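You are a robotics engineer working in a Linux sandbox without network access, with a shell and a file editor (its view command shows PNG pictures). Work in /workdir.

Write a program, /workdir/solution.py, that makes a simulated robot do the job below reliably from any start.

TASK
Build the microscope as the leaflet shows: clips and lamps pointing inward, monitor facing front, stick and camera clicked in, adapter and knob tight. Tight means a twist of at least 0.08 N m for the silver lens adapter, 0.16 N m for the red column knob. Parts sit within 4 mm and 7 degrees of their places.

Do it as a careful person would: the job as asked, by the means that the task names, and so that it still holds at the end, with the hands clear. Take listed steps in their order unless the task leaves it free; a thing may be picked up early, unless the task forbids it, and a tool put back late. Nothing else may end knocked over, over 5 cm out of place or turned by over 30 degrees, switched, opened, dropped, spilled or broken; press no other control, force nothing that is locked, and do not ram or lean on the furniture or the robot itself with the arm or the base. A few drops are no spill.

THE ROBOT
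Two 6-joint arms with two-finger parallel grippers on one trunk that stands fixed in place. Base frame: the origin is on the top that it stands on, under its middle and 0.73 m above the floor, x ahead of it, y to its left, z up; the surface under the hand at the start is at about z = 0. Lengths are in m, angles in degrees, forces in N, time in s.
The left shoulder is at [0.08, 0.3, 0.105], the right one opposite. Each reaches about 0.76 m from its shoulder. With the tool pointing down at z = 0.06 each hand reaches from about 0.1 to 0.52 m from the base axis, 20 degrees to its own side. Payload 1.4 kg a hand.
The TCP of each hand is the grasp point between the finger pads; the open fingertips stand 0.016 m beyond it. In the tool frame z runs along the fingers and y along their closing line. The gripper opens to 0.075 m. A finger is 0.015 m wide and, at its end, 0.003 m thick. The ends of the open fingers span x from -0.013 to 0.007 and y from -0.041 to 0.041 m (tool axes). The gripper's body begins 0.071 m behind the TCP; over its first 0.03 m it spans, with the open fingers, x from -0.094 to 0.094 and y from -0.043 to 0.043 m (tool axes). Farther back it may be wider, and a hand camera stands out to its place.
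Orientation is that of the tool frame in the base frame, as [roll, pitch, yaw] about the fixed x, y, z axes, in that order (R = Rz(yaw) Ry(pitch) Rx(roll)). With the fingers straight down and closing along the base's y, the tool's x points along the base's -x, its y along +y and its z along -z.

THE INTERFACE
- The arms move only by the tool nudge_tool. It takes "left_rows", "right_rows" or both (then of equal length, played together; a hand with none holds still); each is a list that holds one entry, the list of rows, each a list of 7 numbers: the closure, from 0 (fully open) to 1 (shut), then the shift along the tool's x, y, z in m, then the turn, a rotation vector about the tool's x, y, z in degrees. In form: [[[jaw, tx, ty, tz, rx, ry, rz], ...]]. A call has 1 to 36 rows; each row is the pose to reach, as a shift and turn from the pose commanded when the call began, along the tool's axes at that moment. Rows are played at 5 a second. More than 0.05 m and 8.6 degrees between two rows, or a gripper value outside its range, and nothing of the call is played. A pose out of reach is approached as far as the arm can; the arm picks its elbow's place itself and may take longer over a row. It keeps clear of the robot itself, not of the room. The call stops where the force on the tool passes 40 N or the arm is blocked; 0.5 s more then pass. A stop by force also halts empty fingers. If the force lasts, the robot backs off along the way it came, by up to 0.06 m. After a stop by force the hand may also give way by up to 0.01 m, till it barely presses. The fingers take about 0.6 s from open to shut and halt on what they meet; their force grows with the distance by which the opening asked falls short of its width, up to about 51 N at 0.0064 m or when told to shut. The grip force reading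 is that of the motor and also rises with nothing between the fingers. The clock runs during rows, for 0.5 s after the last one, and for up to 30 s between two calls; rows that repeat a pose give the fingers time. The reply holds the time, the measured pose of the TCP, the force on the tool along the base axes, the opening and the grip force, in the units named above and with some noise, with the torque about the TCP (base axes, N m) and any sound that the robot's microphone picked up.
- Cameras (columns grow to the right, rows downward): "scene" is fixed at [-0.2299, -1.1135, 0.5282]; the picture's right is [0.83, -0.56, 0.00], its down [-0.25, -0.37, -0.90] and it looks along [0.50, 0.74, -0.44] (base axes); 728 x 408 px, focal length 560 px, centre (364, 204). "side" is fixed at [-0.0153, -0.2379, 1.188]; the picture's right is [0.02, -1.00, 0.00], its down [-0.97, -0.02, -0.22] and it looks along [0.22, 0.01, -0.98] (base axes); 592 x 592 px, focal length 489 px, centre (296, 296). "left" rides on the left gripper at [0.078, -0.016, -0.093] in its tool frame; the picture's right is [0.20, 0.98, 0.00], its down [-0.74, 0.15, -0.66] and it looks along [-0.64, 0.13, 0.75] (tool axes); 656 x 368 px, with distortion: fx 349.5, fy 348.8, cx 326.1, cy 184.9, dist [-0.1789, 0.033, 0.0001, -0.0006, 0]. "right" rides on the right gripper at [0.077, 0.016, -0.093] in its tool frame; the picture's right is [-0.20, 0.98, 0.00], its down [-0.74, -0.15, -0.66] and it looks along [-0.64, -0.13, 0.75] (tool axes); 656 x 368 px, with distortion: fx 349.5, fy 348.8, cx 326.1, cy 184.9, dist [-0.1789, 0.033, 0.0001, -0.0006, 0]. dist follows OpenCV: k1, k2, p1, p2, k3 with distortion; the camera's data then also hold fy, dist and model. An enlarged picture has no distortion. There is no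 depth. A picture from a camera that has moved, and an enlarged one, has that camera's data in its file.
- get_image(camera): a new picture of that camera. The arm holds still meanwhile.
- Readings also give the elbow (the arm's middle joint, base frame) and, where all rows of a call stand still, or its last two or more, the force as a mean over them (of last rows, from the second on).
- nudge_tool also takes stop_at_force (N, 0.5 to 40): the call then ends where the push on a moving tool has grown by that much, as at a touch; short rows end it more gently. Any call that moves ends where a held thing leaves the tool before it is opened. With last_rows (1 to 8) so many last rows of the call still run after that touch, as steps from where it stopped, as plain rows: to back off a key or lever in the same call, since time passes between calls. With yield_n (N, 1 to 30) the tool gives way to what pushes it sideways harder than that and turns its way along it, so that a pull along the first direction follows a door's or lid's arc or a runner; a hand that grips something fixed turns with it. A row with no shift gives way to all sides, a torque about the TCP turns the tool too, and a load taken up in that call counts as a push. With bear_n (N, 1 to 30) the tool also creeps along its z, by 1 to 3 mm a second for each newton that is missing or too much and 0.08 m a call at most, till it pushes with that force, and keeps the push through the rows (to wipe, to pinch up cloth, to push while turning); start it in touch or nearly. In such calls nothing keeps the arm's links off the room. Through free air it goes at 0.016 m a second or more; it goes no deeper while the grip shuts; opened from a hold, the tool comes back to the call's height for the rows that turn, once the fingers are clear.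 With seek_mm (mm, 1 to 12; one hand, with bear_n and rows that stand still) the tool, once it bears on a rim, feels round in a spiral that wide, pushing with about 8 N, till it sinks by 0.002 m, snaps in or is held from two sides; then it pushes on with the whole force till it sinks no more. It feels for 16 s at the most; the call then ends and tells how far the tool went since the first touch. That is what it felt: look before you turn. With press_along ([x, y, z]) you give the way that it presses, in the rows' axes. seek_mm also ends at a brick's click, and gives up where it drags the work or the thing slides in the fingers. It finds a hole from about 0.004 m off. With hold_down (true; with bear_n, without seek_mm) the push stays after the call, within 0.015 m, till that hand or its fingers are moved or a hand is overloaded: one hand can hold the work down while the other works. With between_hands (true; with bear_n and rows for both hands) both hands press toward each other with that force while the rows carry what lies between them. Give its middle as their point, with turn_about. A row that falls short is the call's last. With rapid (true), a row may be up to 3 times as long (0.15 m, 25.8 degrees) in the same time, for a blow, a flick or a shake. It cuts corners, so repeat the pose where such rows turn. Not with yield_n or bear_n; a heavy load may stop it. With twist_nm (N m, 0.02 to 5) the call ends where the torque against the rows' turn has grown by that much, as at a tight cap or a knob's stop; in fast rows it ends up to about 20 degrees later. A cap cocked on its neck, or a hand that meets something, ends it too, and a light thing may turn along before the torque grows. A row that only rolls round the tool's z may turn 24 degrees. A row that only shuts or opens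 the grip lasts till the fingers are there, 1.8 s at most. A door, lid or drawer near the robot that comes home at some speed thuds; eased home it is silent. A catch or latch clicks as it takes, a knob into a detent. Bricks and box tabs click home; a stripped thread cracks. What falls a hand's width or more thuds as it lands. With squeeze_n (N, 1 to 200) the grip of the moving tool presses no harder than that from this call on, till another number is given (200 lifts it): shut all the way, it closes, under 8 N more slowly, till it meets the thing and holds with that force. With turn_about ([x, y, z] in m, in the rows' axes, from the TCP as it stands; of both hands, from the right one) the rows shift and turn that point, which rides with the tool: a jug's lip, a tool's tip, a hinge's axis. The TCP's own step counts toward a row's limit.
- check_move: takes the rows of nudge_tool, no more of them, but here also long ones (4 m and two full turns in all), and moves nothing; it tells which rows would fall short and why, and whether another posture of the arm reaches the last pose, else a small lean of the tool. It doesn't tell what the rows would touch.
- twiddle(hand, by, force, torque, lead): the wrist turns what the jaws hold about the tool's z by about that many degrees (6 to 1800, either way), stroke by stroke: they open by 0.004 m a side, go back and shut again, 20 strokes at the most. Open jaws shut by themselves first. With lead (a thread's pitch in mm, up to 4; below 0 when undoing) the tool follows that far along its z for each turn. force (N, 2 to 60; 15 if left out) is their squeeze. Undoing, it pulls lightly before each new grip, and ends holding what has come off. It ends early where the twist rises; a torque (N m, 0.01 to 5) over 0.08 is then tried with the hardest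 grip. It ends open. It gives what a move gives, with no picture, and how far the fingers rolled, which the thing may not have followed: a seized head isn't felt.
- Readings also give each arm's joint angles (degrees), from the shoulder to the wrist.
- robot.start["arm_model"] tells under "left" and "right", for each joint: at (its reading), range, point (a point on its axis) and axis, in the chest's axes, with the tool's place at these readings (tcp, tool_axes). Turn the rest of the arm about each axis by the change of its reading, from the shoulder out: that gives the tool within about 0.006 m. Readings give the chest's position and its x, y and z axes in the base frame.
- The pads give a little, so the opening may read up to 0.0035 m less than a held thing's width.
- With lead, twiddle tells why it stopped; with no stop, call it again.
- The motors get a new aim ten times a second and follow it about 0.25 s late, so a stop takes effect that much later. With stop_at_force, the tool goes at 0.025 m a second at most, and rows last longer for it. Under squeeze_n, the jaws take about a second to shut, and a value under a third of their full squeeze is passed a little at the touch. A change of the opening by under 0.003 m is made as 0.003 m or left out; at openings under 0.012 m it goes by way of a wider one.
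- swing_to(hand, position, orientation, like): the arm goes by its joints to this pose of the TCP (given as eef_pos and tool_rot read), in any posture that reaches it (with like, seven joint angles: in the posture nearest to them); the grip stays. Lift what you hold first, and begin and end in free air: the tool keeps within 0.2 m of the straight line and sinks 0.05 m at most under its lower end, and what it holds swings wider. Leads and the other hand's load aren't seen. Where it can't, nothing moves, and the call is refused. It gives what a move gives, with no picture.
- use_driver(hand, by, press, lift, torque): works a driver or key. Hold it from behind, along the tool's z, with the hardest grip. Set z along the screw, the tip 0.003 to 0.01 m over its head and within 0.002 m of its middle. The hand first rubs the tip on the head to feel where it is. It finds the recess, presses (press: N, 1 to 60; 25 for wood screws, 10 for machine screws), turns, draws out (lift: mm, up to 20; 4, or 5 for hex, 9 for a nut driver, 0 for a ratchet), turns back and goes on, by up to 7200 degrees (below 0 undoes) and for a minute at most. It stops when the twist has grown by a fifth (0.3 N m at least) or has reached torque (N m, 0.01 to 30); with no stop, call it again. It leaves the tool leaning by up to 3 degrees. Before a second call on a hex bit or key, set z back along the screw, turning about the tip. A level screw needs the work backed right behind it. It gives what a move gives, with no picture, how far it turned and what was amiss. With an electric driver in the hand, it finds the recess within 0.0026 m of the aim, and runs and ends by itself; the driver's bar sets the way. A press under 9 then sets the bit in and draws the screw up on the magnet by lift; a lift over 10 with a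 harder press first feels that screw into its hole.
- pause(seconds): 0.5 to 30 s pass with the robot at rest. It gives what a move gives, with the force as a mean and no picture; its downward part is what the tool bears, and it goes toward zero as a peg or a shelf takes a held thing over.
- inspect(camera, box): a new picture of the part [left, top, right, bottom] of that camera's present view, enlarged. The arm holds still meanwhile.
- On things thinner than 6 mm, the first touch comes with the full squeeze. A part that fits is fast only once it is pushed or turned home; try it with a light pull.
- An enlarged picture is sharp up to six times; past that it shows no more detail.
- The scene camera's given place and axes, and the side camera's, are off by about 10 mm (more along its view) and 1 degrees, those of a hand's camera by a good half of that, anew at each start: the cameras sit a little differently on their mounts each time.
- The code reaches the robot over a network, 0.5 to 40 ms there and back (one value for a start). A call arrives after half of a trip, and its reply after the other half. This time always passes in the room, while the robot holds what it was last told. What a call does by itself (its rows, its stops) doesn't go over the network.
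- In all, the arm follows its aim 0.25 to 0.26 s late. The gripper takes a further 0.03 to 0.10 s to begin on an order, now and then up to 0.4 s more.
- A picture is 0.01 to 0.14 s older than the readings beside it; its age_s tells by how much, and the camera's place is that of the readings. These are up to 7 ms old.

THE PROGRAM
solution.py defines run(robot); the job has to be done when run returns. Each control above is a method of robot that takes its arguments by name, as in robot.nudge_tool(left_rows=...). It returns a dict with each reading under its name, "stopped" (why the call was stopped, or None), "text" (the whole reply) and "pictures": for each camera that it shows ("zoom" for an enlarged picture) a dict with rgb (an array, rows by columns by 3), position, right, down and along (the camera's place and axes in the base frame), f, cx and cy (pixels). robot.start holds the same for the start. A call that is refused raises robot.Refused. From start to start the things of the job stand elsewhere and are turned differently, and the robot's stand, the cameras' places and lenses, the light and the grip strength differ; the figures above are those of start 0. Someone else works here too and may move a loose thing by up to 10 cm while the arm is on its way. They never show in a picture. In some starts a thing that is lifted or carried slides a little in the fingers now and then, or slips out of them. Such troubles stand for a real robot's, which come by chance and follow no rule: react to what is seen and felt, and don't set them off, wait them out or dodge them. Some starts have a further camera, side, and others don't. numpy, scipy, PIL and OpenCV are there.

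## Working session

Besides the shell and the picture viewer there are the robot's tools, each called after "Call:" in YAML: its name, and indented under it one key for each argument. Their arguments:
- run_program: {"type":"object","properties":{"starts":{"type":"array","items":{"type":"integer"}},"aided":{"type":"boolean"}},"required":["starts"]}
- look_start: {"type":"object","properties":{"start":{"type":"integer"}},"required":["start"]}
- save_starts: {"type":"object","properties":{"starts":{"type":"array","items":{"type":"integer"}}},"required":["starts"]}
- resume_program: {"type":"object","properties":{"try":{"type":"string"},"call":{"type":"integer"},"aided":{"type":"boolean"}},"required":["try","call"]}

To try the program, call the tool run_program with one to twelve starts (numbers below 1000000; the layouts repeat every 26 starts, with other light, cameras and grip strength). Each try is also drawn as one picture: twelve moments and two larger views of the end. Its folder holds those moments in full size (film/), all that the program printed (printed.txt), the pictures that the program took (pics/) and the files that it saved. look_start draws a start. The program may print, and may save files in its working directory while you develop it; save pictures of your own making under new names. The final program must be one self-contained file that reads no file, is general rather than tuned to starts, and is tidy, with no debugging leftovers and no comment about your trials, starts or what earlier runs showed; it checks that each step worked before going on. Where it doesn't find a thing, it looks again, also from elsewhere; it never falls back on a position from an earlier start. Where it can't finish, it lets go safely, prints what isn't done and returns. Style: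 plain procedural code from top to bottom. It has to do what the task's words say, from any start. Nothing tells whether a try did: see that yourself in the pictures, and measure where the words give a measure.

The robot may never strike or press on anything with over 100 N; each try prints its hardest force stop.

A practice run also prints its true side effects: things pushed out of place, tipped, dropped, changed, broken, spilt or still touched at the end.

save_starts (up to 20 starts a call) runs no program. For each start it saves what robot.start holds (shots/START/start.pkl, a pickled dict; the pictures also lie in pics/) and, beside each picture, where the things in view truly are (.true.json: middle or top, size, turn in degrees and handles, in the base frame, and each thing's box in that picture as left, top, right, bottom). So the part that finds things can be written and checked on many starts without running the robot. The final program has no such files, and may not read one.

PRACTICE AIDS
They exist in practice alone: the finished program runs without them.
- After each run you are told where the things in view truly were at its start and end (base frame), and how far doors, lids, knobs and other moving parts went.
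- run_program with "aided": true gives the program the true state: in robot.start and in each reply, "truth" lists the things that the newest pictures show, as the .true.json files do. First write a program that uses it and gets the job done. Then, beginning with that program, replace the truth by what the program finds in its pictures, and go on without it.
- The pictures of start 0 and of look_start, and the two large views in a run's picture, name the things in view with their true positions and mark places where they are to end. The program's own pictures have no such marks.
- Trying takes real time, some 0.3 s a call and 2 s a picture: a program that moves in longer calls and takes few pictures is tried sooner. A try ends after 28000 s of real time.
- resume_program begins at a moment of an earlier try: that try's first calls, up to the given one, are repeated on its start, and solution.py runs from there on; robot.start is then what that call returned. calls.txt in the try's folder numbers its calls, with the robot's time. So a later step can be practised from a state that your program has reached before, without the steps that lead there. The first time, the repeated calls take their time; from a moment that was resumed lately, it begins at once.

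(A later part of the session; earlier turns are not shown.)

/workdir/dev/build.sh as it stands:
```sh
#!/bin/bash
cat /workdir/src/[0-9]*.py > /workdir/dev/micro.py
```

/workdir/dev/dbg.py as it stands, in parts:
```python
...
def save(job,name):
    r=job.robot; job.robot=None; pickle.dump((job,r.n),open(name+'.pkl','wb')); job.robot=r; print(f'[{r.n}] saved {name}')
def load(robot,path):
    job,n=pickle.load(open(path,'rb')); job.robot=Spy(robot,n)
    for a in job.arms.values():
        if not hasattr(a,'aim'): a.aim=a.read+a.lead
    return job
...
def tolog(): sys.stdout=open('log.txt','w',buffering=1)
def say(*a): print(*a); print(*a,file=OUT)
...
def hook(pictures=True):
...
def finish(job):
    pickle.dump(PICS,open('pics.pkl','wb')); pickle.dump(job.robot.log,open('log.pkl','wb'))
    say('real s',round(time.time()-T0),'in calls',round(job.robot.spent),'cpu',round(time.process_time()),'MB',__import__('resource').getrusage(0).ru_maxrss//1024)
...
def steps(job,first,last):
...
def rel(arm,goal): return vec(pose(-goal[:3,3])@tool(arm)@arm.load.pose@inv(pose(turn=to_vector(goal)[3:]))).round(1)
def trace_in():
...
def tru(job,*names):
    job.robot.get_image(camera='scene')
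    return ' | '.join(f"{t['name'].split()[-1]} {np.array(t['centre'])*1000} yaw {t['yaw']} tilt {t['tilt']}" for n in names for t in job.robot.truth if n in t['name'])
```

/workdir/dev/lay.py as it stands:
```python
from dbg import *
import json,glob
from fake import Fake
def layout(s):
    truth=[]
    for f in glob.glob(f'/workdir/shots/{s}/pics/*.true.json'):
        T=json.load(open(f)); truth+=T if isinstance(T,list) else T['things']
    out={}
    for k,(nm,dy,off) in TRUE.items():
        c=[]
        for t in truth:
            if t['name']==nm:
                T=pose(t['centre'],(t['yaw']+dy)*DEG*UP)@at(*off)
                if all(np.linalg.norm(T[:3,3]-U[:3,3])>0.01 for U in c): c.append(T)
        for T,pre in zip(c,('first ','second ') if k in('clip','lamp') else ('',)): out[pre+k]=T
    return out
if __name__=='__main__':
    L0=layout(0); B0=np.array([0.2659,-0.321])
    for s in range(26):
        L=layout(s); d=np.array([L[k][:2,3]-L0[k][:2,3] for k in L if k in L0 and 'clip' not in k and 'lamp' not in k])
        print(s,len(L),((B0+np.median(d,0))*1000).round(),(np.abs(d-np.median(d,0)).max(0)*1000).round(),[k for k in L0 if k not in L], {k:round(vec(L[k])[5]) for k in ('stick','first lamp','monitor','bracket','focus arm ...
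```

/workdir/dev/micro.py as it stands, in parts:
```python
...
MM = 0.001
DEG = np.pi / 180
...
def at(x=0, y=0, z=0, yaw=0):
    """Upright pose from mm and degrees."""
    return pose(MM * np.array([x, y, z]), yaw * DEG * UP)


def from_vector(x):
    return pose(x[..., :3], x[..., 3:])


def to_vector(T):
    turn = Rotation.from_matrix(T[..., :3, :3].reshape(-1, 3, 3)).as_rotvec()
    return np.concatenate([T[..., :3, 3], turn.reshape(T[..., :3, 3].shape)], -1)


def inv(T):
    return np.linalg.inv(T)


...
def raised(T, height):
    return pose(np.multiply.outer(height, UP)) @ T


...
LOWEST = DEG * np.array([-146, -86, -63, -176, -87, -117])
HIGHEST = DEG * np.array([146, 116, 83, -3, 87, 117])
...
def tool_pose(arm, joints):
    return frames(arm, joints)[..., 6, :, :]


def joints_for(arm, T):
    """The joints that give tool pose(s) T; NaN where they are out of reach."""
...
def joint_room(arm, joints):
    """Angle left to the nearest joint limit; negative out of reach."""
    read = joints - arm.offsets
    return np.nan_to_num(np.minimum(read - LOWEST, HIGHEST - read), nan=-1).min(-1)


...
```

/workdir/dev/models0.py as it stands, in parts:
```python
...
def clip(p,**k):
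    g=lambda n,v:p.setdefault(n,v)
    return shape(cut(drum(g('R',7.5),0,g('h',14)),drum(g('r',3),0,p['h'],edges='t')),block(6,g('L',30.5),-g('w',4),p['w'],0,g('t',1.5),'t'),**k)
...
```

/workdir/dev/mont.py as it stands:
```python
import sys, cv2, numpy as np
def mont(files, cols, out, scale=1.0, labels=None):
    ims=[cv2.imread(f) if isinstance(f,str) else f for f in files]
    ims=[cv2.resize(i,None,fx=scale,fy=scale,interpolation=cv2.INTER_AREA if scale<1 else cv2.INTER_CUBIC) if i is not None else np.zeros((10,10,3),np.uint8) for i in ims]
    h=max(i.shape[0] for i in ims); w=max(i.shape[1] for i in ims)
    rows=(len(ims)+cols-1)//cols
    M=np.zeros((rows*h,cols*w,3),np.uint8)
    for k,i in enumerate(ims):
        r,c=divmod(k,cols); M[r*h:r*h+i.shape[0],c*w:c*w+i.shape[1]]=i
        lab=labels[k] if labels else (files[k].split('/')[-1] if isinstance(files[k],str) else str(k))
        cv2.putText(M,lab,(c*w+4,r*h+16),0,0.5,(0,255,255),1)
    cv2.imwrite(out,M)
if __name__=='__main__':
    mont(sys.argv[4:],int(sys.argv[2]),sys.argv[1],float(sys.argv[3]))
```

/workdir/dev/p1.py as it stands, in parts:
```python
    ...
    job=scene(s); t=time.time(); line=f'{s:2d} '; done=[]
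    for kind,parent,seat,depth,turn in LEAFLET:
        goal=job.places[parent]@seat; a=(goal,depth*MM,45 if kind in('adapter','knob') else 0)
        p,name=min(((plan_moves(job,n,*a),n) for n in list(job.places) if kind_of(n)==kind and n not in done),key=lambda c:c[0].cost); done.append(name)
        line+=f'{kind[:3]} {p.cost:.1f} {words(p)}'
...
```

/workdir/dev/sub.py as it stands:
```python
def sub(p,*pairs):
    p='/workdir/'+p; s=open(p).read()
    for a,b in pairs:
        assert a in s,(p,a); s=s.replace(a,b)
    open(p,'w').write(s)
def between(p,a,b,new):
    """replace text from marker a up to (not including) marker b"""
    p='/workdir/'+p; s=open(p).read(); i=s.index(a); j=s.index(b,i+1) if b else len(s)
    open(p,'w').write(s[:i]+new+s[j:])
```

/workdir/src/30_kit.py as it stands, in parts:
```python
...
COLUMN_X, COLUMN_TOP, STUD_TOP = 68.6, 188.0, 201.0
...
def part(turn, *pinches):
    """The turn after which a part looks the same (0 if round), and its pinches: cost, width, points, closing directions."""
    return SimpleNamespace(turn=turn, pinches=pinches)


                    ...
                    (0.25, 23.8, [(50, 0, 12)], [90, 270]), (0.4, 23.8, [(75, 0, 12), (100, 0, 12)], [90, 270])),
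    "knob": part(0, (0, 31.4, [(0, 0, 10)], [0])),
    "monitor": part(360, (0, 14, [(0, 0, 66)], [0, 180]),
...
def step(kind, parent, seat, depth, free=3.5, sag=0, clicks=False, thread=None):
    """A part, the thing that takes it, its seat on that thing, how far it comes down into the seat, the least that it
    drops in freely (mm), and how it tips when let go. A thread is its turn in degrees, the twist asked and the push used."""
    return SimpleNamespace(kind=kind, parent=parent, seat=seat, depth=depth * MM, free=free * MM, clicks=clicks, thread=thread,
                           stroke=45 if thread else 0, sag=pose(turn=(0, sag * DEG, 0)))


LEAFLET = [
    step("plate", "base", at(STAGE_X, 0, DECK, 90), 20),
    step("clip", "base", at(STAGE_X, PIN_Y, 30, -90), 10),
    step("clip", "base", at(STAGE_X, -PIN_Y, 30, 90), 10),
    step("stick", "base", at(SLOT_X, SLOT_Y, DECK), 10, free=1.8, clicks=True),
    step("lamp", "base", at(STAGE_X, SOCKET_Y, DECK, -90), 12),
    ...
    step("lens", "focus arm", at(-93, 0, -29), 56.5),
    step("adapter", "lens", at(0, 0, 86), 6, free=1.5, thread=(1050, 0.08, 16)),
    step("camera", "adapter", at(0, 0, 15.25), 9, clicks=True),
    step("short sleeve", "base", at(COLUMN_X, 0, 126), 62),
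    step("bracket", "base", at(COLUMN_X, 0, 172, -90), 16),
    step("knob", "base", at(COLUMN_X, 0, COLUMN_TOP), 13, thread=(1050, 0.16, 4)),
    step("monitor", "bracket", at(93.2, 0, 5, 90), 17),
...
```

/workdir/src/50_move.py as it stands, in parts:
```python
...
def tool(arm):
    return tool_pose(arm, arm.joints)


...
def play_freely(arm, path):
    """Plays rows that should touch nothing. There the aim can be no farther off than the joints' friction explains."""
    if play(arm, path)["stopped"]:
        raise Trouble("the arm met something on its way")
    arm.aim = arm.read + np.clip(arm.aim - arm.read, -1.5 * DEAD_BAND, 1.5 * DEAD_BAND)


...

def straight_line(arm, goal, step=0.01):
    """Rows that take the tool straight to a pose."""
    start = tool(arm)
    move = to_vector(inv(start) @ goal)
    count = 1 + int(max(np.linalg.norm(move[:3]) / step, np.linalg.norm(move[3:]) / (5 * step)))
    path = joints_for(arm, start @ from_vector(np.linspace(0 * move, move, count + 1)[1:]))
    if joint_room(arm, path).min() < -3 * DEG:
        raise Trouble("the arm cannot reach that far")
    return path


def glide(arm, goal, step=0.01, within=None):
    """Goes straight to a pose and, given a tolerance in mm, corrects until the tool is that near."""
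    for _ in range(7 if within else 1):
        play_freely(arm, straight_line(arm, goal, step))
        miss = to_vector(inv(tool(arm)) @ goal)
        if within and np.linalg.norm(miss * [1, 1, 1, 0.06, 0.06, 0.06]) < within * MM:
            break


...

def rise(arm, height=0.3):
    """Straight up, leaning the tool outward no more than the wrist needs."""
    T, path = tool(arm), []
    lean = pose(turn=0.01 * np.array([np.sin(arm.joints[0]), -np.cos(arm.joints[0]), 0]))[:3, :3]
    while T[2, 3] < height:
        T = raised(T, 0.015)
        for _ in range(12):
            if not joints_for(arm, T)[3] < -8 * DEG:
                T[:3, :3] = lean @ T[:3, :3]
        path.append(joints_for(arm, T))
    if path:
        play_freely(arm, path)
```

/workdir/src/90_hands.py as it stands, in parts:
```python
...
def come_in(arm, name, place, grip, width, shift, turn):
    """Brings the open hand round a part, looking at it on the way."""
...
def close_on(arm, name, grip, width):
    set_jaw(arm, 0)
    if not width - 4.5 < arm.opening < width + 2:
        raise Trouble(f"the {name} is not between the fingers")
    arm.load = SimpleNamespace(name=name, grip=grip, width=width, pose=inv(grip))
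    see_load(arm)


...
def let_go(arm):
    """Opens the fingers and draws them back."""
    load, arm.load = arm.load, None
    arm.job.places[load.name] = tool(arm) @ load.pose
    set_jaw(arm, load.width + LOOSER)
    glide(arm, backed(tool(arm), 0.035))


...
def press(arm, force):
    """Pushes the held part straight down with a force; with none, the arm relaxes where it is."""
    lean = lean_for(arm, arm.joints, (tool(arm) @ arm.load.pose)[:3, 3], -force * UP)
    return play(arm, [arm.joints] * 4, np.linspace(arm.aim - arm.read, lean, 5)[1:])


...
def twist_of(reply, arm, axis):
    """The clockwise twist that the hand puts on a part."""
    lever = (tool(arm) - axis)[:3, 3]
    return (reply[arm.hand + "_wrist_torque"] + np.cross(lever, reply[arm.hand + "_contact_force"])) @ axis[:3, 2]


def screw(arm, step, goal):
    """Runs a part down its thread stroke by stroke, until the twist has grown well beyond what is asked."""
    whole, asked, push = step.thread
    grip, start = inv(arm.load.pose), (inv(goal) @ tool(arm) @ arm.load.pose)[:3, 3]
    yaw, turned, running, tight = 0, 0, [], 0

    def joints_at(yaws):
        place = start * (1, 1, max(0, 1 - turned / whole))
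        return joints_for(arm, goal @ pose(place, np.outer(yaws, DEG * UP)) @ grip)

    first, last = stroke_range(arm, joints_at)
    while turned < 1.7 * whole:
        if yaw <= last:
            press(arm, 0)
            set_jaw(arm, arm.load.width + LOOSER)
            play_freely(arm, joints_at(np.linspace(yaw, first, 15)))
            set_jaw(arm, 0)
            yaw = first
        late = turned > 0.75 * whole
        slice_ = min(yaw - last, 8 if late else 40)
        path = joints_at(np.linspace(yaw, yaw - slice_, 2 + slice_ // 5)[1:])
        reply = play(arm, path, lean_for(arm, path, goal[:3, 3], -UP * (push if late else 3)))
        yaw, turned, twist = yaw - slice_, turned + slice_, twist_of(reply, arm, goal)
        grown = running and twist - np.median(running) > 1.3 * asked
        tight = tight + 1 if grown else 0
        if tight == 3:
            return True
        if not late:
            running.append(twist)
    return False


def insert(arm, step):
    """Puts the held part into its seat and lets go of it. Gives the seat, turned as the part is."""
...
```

```bash
cd /workdir/dev; cat > e1.py <<'E'
from sub import *
between('src/50_move.py','def straight_line','def glide','''def nearest_joints(arm, T, start):
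    """The joints within the limits that come nearest to a tool pose; the tool leans sooner than it leaves its place."""
    low, high = LOWEST + arm.offsets + DEG, HIGHEST + arm.offsets - DEG
    return least_squares(lambda joints: to_vector(inv(T) @ tool_pose(arm, joints)) * (1, 1, 1, 0.02, 0.02, 0.02) / MM,
                         np.clip(start, low, high), bounds=(low, high), max_nfev=15).x


def straight_line(arm, goal, step=0.01):
    """Rows that take the tool straight to a pose, or as near as the joints allow."""
    start = tool(arm)
    move = to_vector(inv(start) @ goal)
    count = 1 + int(max(np.linalg.norm(move[:3]) / step, np.linalg.norm(move[3:]) / (5 * step)))
    path = [arm.joints]
    for T in start @ from_vector(np.linspace(0 * move, move, count + 1)[1:]):
        joints = joints_for(arm, T)
        path.append(joints if joint_room(arm, joints) > 0 else nearest_joints(arm, T, path[-1]))
    return np.array(path[1:])


''')
between('src/50_move.py','def rise',None,'''def rise(arm, height=0.3):
    play_freely(arm, straight_line(arm, raised(tool(arm), max(0, height - tool(arm)[2, 3])), 0.015))
''')
sub('src/90_hands.py',('yaw, turned, running, tight = 0, 0, [], 0','yaw, turned, running, ending = 0, 0, [], []'),
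('whole, asked, push = step.thread','whole, wanted, push = step.thread'),
('until the twist has grown well beyond what is asked','until the twist has grown by as much as is wanted'),
('''        yaw, turned, twist = yaw - slice_, turned + slice_, twist_of(reply, arm, goal)
        grown = running and twist - np.median(running) > 1.3 * asked
        tight = tight + 1 if grown else 0
        if tight == 3:
            return True
        if not late:
            running.append(twist)
''','''        yaw, turned = yaw - slice_, turned + slice_
        (ending if late else running).append(twist_of(reply, arm, goal))
        if len(ending) >= 3 and np.mean(ending[-3:]) > np.median(running) + wanted:
            return True
'''),('late = turned > 0.75 * whole','late = turned > whole - 300'),('while turned < 1.7 * whole','while turned < whole + 900'))
sub('src/30_kit.py',('thread=(1050, 0.08, 16)','thread=(1050, 0.12, 17)'),('at(COLUMN_X, 0, COLUMN_TOP), 13, thread=(1050, 0.16, 4)','at(COLUMN_X, 0, 189), 12, thread=(2100, 0.27, 4)'),
('"knob": part(0, (0, 31.4, [(0, 0, 10)], [0]))','"knob": part(0, (0, 31.4, [(0, 0, 12.5)], [0]))'),
('at(COLUMN_X, 0, 126), 62','at(COLUMN_X, 0, 126.6), 61.5'),('at(COLUMN_X, 0, 172, -90), 16','at(COLUMN_X, 0, 172.8, -90), 15.2, sag=2'),
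('the twist asked and the push used','the twist to reach (with a margin) and the push'))
E
python3 e1.py; sh build.sh; cd ..; cat > solution.py <<'E'
import sys; sys.path.insert(0,'/workdir/dev')
from dbg import *
def run(robot):
    hook(); tolog(); old,_=pickle.load(open('/workdir/runs/023_start0/engaged13.pkl','rb')); job=load(robot,'/workdir/runs/024_start0/done13.pkl')
    try:
        trace_in(); m.TRU=0
        step=LEAFLET[13]; arm=job.arms['right']; ld=old.arms['right'].load; goal=raised(old.goal,1*MM)
        m.come_in(arm,'knob',raised(goal,1*MM),raised(ld.grip,2.5*MM),ld.width,1,0.3); m.close_on(arm,'knob',raised(ld.grip,2.5*MM),ld.width); print(rel(arm,goal))
        step.thread=(500,0.27,4)
        say(m.screw(arm,step,goal)); say(tru(job,'knob','bracket'))
        m.press(arm,0); m.let_go(arm); job.places['knob']=job.places['base']@step.seat; job.places['bracket']=job.places['base']@LEAFLET[12].seat
        say(tru(job,'knob','bracket')); save(job,'done13')
        steps(job,14,15); say(tru(job,'monitor','bracket'))
    except Exception: traceback.print_exc(file=OUT)
    finish(job)
E
```

```text
(no output)
```

Call:
resume_program:
  try: "024_start0"
  call: 1049
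  aided: true

```text
start 0: the program ran to its end; ended at 1652 s after 108 calls; force stops 0; side effects: ms monitor is still touched; picture: runs/026_start0/film.png
truly, at the start (base frame, m): blue stage plate middle [0.241, -0.112, 0.005], turned -90.0 degrees; stage clip middle [0.267, -0.005, 0.007], turned -101.0 degrees; spot lamp middle [0.328, -0.021, 0.051], turned -1.0 degrees; stage clip middle [0.163, -0.121, 0.007], turned -60.0 degrees; spot lamp middle [0.327, -0.081, 0.051], turned -1.0 degrees; long column sleeve middle [0.4, -0.169, 0.039], turned -115.0 degrees; short column sleeve middle [0.404, -0.058, 0.023], turned -120.0 degrees; focus arm middle [0.263, -0.52, 0.014], turned -96.0 degrees; zoom lens middle [0.191, -0.606, 0.046], turned -68.0 degrees; grey monitor bracket middle [0.483, -0.525, 0.011], turned -105.0 degrees; small monitor middle [0.437, -0.751, 0.045], turned -110.0 degrees; red memory stick middle [0.315, -0.139, 0.031], turned -91.0 degrees; silver lens adapter middle [0.248, -0.691, 0.012], turned -97.0 degrees; blue camera middle [0.295, -0.603, 0.021], turned -63.0 degrees; red column knob middle [0.381, -0.621, 0.009], turned -113.0 degrees; white dock middle [0.36, 0.295, 0.026], turned -90.0 degrees
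truly, at the end (base frame, m): blue stage plate middle [0.242, -0.32, 0.025], turned 90.0 degrees; stage clip middle [0.242, -0.353, 0.037], turned 90.0 degrees; spot lamp middle [0.241, -0.389, 0.053], turned 90.0 degrees; stage clip middle [0.242, -0.286, 0.037], turned -87.0 degrees; spot lamp middle [0.242, -0.251, 0.053], turned -90.0 degrees; long column sleeve middle [0.335, -0.32, 0.059], turned -90.0 degrees; short column sleeve middle [0.335, -0.32, 0.149], turned -90.0 degrees; focus arm middle [0.285, -0.32, 0.111], turned -90.0 degrees; zoom lens middle [0.241, -0.32, 0.112], turned 36.0 degrees; grey monitor bracket middle [0.333, -0.385, 0.183], turned -92.0 degrees; small monitor middle [0.334, -0.412, 0.238], turned -91.0 degrees; red memory stick middle [0.319, -0.258, 0.033], turned -90.0 degrees; silver lens adapter middle [0.24, -0.32, 0.164], turned 22.0 degrees; blue camera middle [0.239, -0.32, 0.189], turned 10.0 degrees; red column knob middle [0.335, -0.32, 0.198], turned -10.0 degrees; microscope base middle [0.267, -0.32, 0.101], turned -90.0 degrees
True
knob [ 335. -320.  198.] yaw -10.0 tilt 0 | bracket [ 333. -385.  183.] yaw -91.0 tilt 1
knob [ 335. -320.  198.] yaw -10.0 tilt 0 | bracket [ 333. -385.  183.] yaw -91.0 tilt 1
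Traceback (most recent call last):
  File "solution.py", line 13, in run
    steps(job,14,15); say(tru(job,'monitor','bracket'))
    ~~~~~^^^^^^^^^^^
  File "/workdir/dev/dbg.py", line 112, in steps
    seat=m.insert(arm,step); job.done.append(name); seat=seat@step.sag
  File "/workdir/dev/micro.py", line 1504, in insert
    goal = line_up(arm, step.parent, seat, step.depth + 3 * MM)
  File "/workdir/dev/micro.py", line 1383, in line_up
    see_load(arm)
    ~~~~~~~~^^^^^
  File "/workdir/dev/micro.py", line 1318, in see_load
    raise Trouble(f"the {load.name} is not seen in the fingers")
micro.Trouble: the monitor is not seen in the fingers
real s 238 in calls 216 cpu 23 MB 378
```

```bash
cd /workdir; cut -c1-170 runs/026_start0/log.txt | sed -n '14,200p'; ls runs/026_start0/fits
```

```text
   [1074] twist 0.105 [  2.4  -0.4  -1.   -0.    0.5 -15.1] [3.3, -1.1, 4.0]
   [1075] twist 0.020 [  2.4  -0.6  -1.1  -0.1   0.5 -23.8] [1.5, 0.0, 1.6]
   [1076] twist 0.060 [  2.2  -0.9  -1.1  -0.    0.3 -31.3] [-1.7, 0.1, 0.1]
   [1077] twist 0.086 [  2.2  -1.   -1.1  -0.1   0.3 -39.5] [-1.0, -2.0, -0.4]
   [1078] twist 0.135 [  2.3  -1.3  -1.3  -0.2   0.3 -47.8] [-2.8, -0.9, -1.3]
   [1079] twist 0.097 [  2.4  -1.5  -1.2  -0.1   0.1 -55.7] [-2.2, -1.9, -0.6]
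   [1080] twist 0.068 [  2.2  -1.5  -1.2  -0.2   0.3 -64. ] [-2.2, -2.5, 0.4]
   [1081] twist 0.121 [  2.1  -1.7  -1.3  -0.2   0.4 -71.9] [-4.0, -2.0, 0.0]
   [1082] twist 0.088 [  2.1  -1.8  -1.2  -0.2   0.4 -75.3] [-2.7, -2.4, 1.1]
   [1087] twist 0.112 [ 2.   0.6  0.6  0.3 -0.3 32.6] [2.9, -1.8, 6.5]
   [1088] twist 0.076 [ 2.1  0.7  0.5  0.3 -0.3 24.7] [1.7, -0.5, 5.3]
   [1089] twist 0.127 [ 2.1  0.4  0.5  0.2 -0.1 16.6] [1.3, -1.8, 4.6]
   [1090] twist 0.110 [ 2.   0.   0.5  0.3 -0.2  8.4] [3.3, -1.1, 6.9]
   [1091] twist 0.090 [ 2.2 -0.1  0.4  0.3 -0.2  0.6] [0.8, 0.5, 2.2]
   [1092] twist 0.123 [ 2.3 -0.   0.2  0.2 -0.3 -7.4] [2.5, -0.1, 5.3]
   [1093] twist 0.166 [  2.3  -0.2   0.2   0.2  -0.2 -15.5] [2.9, -1.6, 5.0]
   [1094] twist 0.245 [  2.5  -0.6   0.2   0.   -0.1 -22.9] [-3.0, -2.1, 0.9]
   [1095] twist 0.294 [  2.6  -1.    0.3  -0.1   0.2 -30.6] [-2.8, -1.4, -0.2]
   [1096] twist 0.357 [  2.3  -1.3  -0.1  -0.2   0.  -38.3] [-1.3, -2.4, 0.7]
   [1097] twist 0.465 [  2.   -1.4   0.   -0.6   0.1 -45.7] [0.0, -2.0, 4.4]
True
knob [ 335. -320.  198.] yaw -10.0 tilt 0 | bracket [ 333. -385.  183.] yaw -91.0 tilt 1
knob [ 335. -320.  198.] yaw -10.0 tilt 0 | bracket [ 333. -385.  183.] yaw -91.0 tilt 1
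[1102] saved done13
===== monitor
   plan monitor 1.11 r+66_
   [1105] r monitor 0.54 d=[ 1.1 -1.1 -0.7  0.1  0.3 -0.2] err=[-0.1  1.9 -0.9] tilt=[ 0.1 -0.3] yaw=-0.5
   [1107] r monitor 0.49 d=[-2.  -3.5 -1.9  0.3  0.2 -0.2] err=[-3.2 -0.7 -2.8] tilt=[ 0.2 -0.6] yaw=-0.8
   [1115] r monitor 0.65 d=[ 0.4 -2.9 -1.4 -1.9 -0.2  0.2] err=[-4.  -2.5 -3.4] tilt=[0.9 1. ] yaw=-0.4
   [1115] r monitor 0.65 d=[ 0.4 -3.  -1.3 -2.1 -0.2  0.2] err=[-4.  -2.6 -3.3] tilt=[1.  1.2] yaw=-0.4
   [1115] close_on r tool [ 436.69 -744.88   70.15] q [-37.  57. -41. -47.  61.  55.] F [2.1, -1.5, 0.4] M [0.03, 0.04, 0.05] open 13.4 t 1568.5
   [1117] r monitor 0.62 d=[ 0.4 -0.  -0.5  0.2 -0.2  0.2] err=[-3.3 -1.5 -4.2] tilt=[ 2.  -0.3] yaw=-0.2
   [1117] r monitor 0.63 d=[ 0.4  0.1 -0.6  0.3 -0.2  0.2] err=[-3.2 -1.3 -4.4] tilt=[ 1.9 -0.5] yaw=-0.2
   [1120] r monitor 0.41 d=[ 0.2 -0.2  0.2  0.2 -0.   0. ] err=[1.7 0.7 0.6] tilt=[ 1.  -0.3] yaw=-0.2
   [1120] r monitor 0.41 d=[ 0.2 -0.2  0.2  0.2 -0.   0.1] err=[1.8 0.7 0.7] tilt=[ 1.  -0.3] yaw=-0.2
   plan monitor 0.65 r+0>l+96
   [1129] r monitor 0.68 d=[ 0.6 -1.  -0.7 -0.1 -0.4 -0.2] err=[ 2.5  2.  -0.6] tilt=[-0.9 -0.5] yaw=-0.0
   [1131] r monitor 0.70 d=[ 0.2  0.5 -0.6 -0.  -0.1  0. ] err=[ 2.   2.  -1.2] tilt=[-0.9 -0.5] yaw=-0.0
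   [1136] r monitor 0.72 d=[ 0.3  1.7 -0.3  1.1 -0.2  0.2] err=[ 0.3  1.5 -1.8] tilt=[ 0.3 -0.6] yaw=0.2
   [1136] r monitor 0.73 d=[ 0.3  1.8 -0.4  1.2 -0.2  0.2] err=[ 0.2  1.5 -1.8] tilt=[ 0.3 -0.6] yaw=0.2
   [1136] close_on r tool [ 306.9  -593.81   71.63] q [-56.  22.   2. -23.  -1. 109.] F [-1.4, 0.5, -0.7] M [0.0, 0.0, 0.03] open 13.4 t 1606.0
   [1138] r monitor 0.64 d=[ 0.5 -0.9  0.6 -0.1 -0.2  0.3] err=[ 0.2  2.6 -1.1] tilt=[ 0.9 -1.3] yaw=0.1
   [1138] r monitor 0.63 d=[ 0.4 -1.4  1.  -0.3 -0.2  0.2] err=[ 0.8  2.6 -0.7] tilt=[ 0.7 -1.3] yaw=-0.0
   [1141] r monitor 0.63 d=[ 0.5  0.  -0.4 -0.3 -0.3  0.2] err=[12.8 19.2  5.8] tilt=[-16.9 -28. ] yaw=-11.6
   [1141] r monitor 0.64 d=[ 0.6 -0.  -0.5 -0.4 -0.3  0.2] err=[12.9 19.2  5.7] tilt=[-17.  -27.9] yaw=-11.6
   [1144] l monitor 0.69 d=[ 1.2  0.9  0.1 -0.1  0.   2.2] err=[13.6 20.   6.8] tilt=[-16.9 -27.9] yaw=-9.4
   [1146] l monitor 0.45 d=[-1.4 -0.6  2.8  0.3  0.  -1.3] err=[12.8 17.9  8.3] tilt=[-16.8 -28.2] yaw=-10.7
   [1150] l monitor 0.48 d=[ 0.4 -0.3  0.3 -0.8 -0.2 -0.1] err=[12.2 16.8  9.3] tilt=[-17.6 -27.4] yaw=-10.9
   [1150] l monitor 0.47 d=[ 0.4 -0.1  0.3 -1.  -0.2 -0. ] err=[12.1 17.   9.4] tilt=[-17.7 -27.2] yaw=-10.8
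   [1150] close_on l tool [351.12  28.83 189.68] q [-32. -15.  43. -95.  37.  39.] F [-1.9, 1.7, -0.4] M [-0.18, 0.01, -0.09] open 13.7 t 1633.6
   [1153] l monitor 0.51 d=[ 0.6  0.4 -0.   0.  -0.3  0. ] err=[11.6 17.   9. ] tilt=[-17.2 -27.7] yaw=-11.0
   [1153] l monitor 0.51 d=[ 0.6  0.5 -0.   0.  -0.3  0. ] err=[11.6 17.1  9. ] tilt=[-17.2 -27.7] yaw=-11.0
[1154] saved held14
   [1157] l monitor 0.00 d=[ 0. -0. -0.  0.  0.  0.] err=[ 0.8 -1.   3.3] tilt=[ 0.  -0.8] yaw=1.0
   [1157] l monitor 0.00 d=[ 0. -0. -0.  0.  0.  0.] err=[ 0.8 -1.   3.3] tilt=[ 0.  -0.8] yaw=1.0
real s 238 in calls 216 cpu 23 MB 378
1052_knob.jpg
1054_knob.jpg
1058_knob.jpg
1105_monitor.jpg
1107_monitor.jpg
1115_monitor.jpg
1117_monitor.jpg
1120_monitor.jpg
1129_monitor.jpg
1131_monitor.jpg
1136_monitor.jpg
1138_monitor.jpg
1141_monitor.jpg
1144_monitor.jpg
1146_monitor.jpg
1150_monitor.jpg
1153_monitor.jpg
1157_monitor.jpg
```

View /workdir/runs/026_start0/film.png

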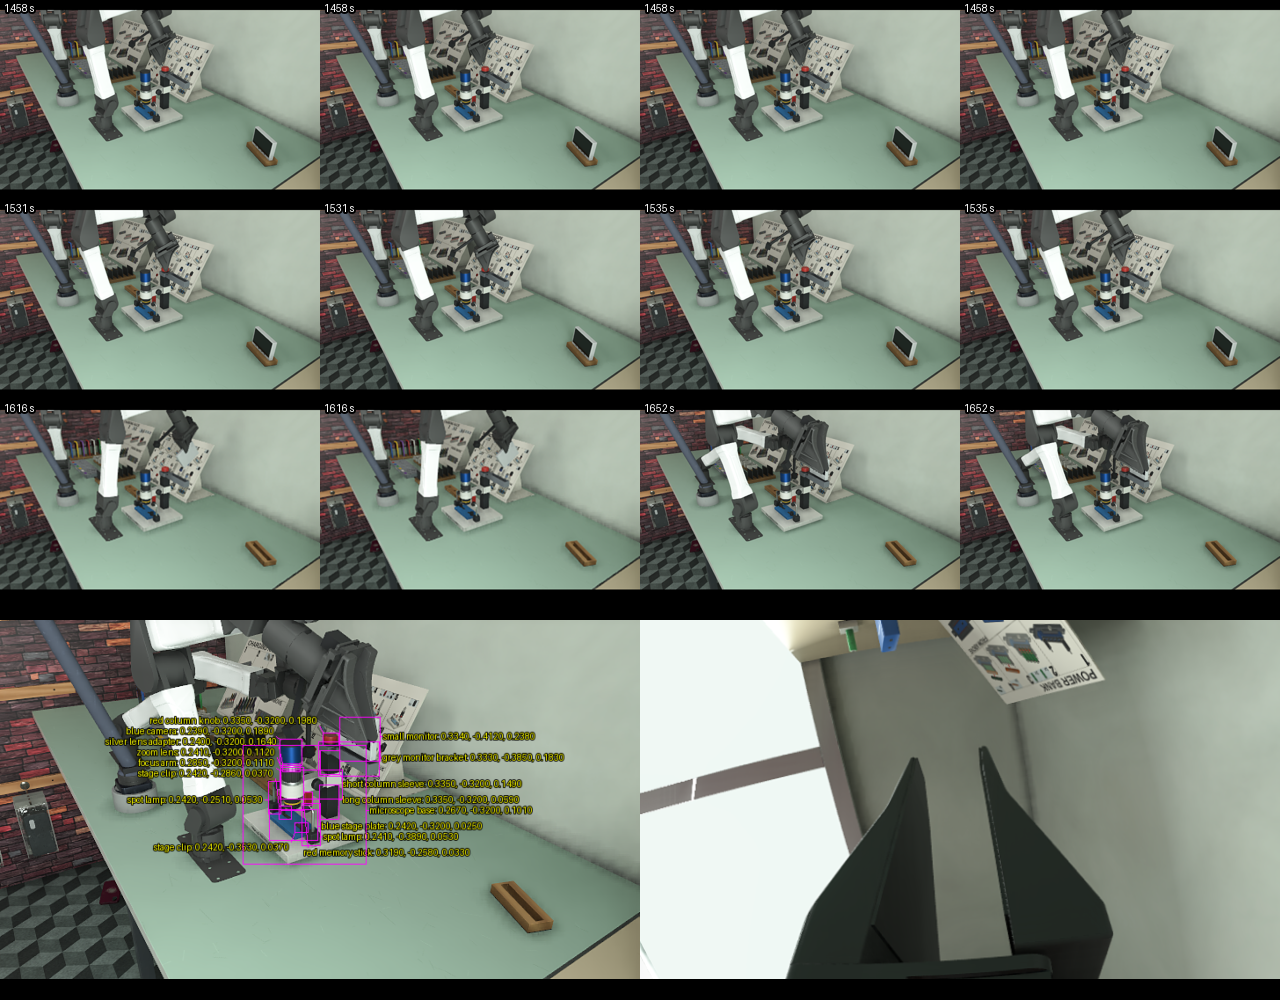

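```bash
cd /workdir/runs/026_start0/fits; python3 /workdir/dev/mont.py /workdir/tmp/a.jpg 3 0.7 1105* 1115* 1136* 1146* 1153* 1157*
```

```text
(no output)
```

View /workdir/tmp/a.jpg

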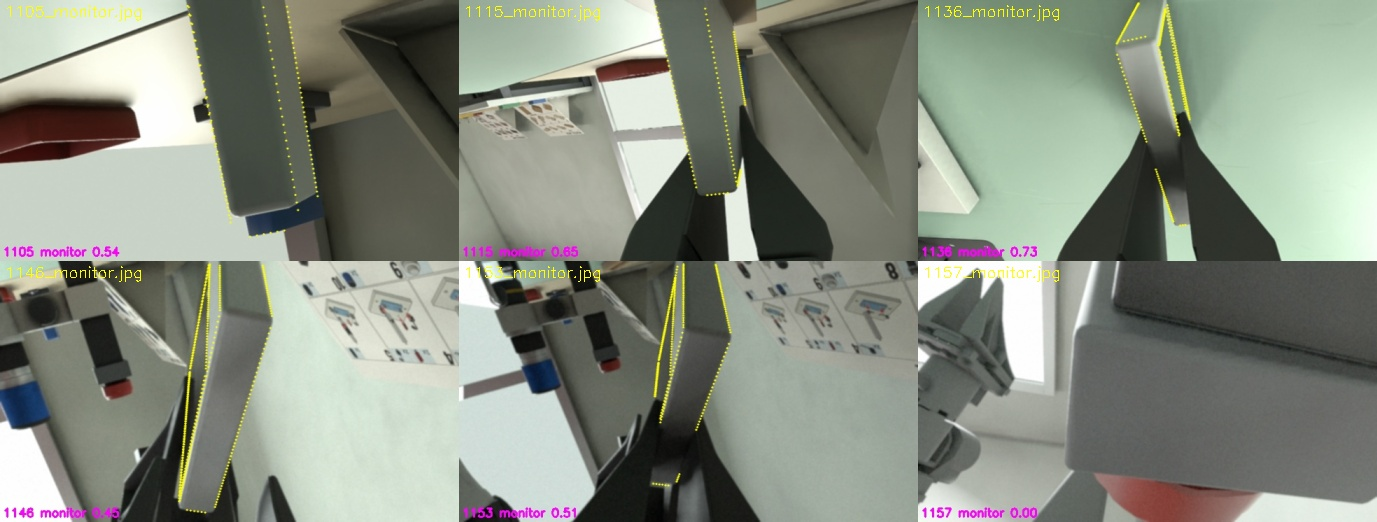

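```bash
cd /workdir/dev; python3 - <<'E'
from sub import *
sub('dev/p1.py',("""    for kind,parent,seat,depth,turn in LEAFLET:
        goal=job.places[parent]@seat; a=(goal,depth*MM,45 if kind in('adapter','knob') else 0)
""","""    for st in LEAFLET:
        kind=st.kind; goal=job.places[st.parent]@st.seat; a=(goal,st.depth,st.stroke)
"""))
E
(python3 p1.py 0 1 2 3 4 5 6 7 8 9 10 11 12 > /workdir/tmp/pa.txt 2>&1 &  python3 p1.py 13 14 15 16 17 18 19 20 21 22 23 24 25 > /workdir/tmp/pb.txt 2>&1; wait); cat /workdir/tmp/pa.txt /workdir/tmp/pb.txt | sed 's/ 0\.[0-2] [lr][+-][0-9]*|/|/g'
```

```text
 0 pla|cli|cli|sti|lam|lam|lon 0.8 r+54|foc|len|ada|cam|sho|bra 0.6 r+18>l+84|kno|mon 1.1 r+66_r+0>l+90| 25
 1 pla|cli|cli|sti|lam|lam 0.4 l-24|lon|foc|len|ada|cam|sho|bra 0.4 r+42|kno|mon| 3
 2 pla|cli|cli|sti|lam|lam|lon 0.4 r+54|foc|len|ada|cam|sho|bra 0.6 r+0>l+90|kno|mon inf l+102| 20
 3 pla|cli|cli|sti|lam|lam|lon 0.7 r+54|foc|len|ada|cam|sho|bra 0.6 r+12>l+102|kno|mon 1.1 r+42_r+6>l+90| 24
 4 pla|cli|cli|sti|lam|lam|lon 1.2 r+54|foc|len|ada|cam|sho|bra 0.6 r+0>l+90|kno|mon 1.1 r+30_r+6>l+96| 23
 5 pla|cli|cli|sti|lam|lam|lon|foc|len|ada|cam|sho|bra inf l+102|kno|mon 1.1 r+30_r+18>l+84| 21
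 6 pla|cli|cli 0.5 r+0_r+0|sti|lam|lam|lon 0.3 r+54|foc|len|ada|cam|sho|bra 0.6 r+0>l+90|kno|mon 1.1 r+30_r+0>l+96| 22
 7 pla|cli|cli 0.5 l+0_r+0|sti|lam|lam|lon 0.6 r+54|foc|len|ada|cam|sho|bra inf l+102|kno|mon 1.1 r+42_r+0>l+96| 23
 8 pla|cli|cli|sti|lam|lam|lon 0.4 r+54|foc|len|ada|cam|sho|bra 0.6 r+0>l+90|kno|mon 1.1 r+30_r+0>l+90| 21
 9 pla|cli|cli|sti|lam|lam|lon 1.1 r+54|foc|len|ada|cam|sho|bra 0.6 r+0>l+90|kno|mon 1.1 r+24_r+0>l+90| 23
10 pla|cli|cli inf l+102|sti|lam|lam inf l+102|lon|foc|len|ada|cam|sho|bra|kno|mon 0.5 r+30_l+66| 30
11 pla|cli|cli|sti|lam|lam|lon|foc|len|ada|cam|sho|bra 0.8 r+0>l+90|kno|mon inf l+102| 20
12 pla|cli|cli|sti|lam|lam|lon 0.4 r+54|foc|len|ada|cam|sho|bra 0.6 r+12>l+84|kno|mon 1.1 r+36_r+6>l+90| 21
13 pla|cli|cli|sti|lam|lam|lon 0.4 r+54|foc|len|ada|cam|sho|bra 0.6 r-12>l+72|kno|mon inf l+102| 26
14 pla|cli|cli 0.5 l+6_r+0|sti|lam|lam|lon 0.5 r+54|foc|len|ada|cam|sho|bra 0.6 r+0>l+90|kno|mon inf l+102| 23
15 pla|cli|cli|sti|lam|lam|lon inf l+102|foc|len|ada|cam|sho|bra 0.6 r+0>l+90|kno|mon 1.1 r+30_r+0>l+90| 25
16 pla|cli|cli|sti|lam|lam|lon|foc|len|ada|cam|sho|bra 0.6 r+18>l+78|kno|mon 1.5 r+72_r+6>l+96| 21
17 pla|cli|cli 0.5 r+30_r+0|sti|lam|lam|lon 0.6 r+54|foc|len|ada|cam|sho|bra 0.6 r+0>l+90|kno|mon 1.1 r+48_r+6>l+90| 24
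18 pla|cli|cli|sti|lam|lam inf l+102|lon|foc|len|ada|cam|sho|bra|kno|mon 0.7 r+42_l+60| 8
19 pla|cli|cli 0.7 r+48|sti|lam|lam|lon 0.4 r+54|foc inf l+48|len|ada|cam|sho|bra 0.6 r+0>l+90|kno|mon 1.1 r+42_r+6>l+96| 22
20 pla|cli|cli|sti|lam|lam inf l+102|lon|foc|len|ada|cam|sho|bra 0.3 r-30|kno|mon 0.7 r+54_l+66| 8
21 pla|cli|cli|sti|lam|lam inf l+102|lon|foc|len 0.4 l+72|ada|cam|sho|bra 1.9 r-24|kno|mon 0.7 r+0>l+72| 6
22 pla|cli|cli|sti|lam|lam|lon 1.5 r+0_r+54|foc|len|ada|cam|sho|bra 0.6 r+24>l+96|kno|mon 1.1 r+66_r+0>l+90| 23
23 pla|cli|cli|sti|lam|lam|lon 0.7 r+0_r+54|foc inf l+48|len|ada|cam|sho|bra 0.6 r+0>l+90|kno|mon inf l+102| 22
24 pla|cli|cli|sti|lam|lam|lon 0.3 r+54|foc|len|ada|cam|sho|bra 1.4 r+12>l+78|kno|mon 1.1 r+42_r+0>l+96| 23
25 pla|cli|cli 0.5 r+36_r+0|sti|lam|lam|lon 0.3 r+54|foc|len|ada|cam|sho|bra 0.6 r+6>l+96|kno|mon 1.1 r+42_r+0>l+96| 25
```

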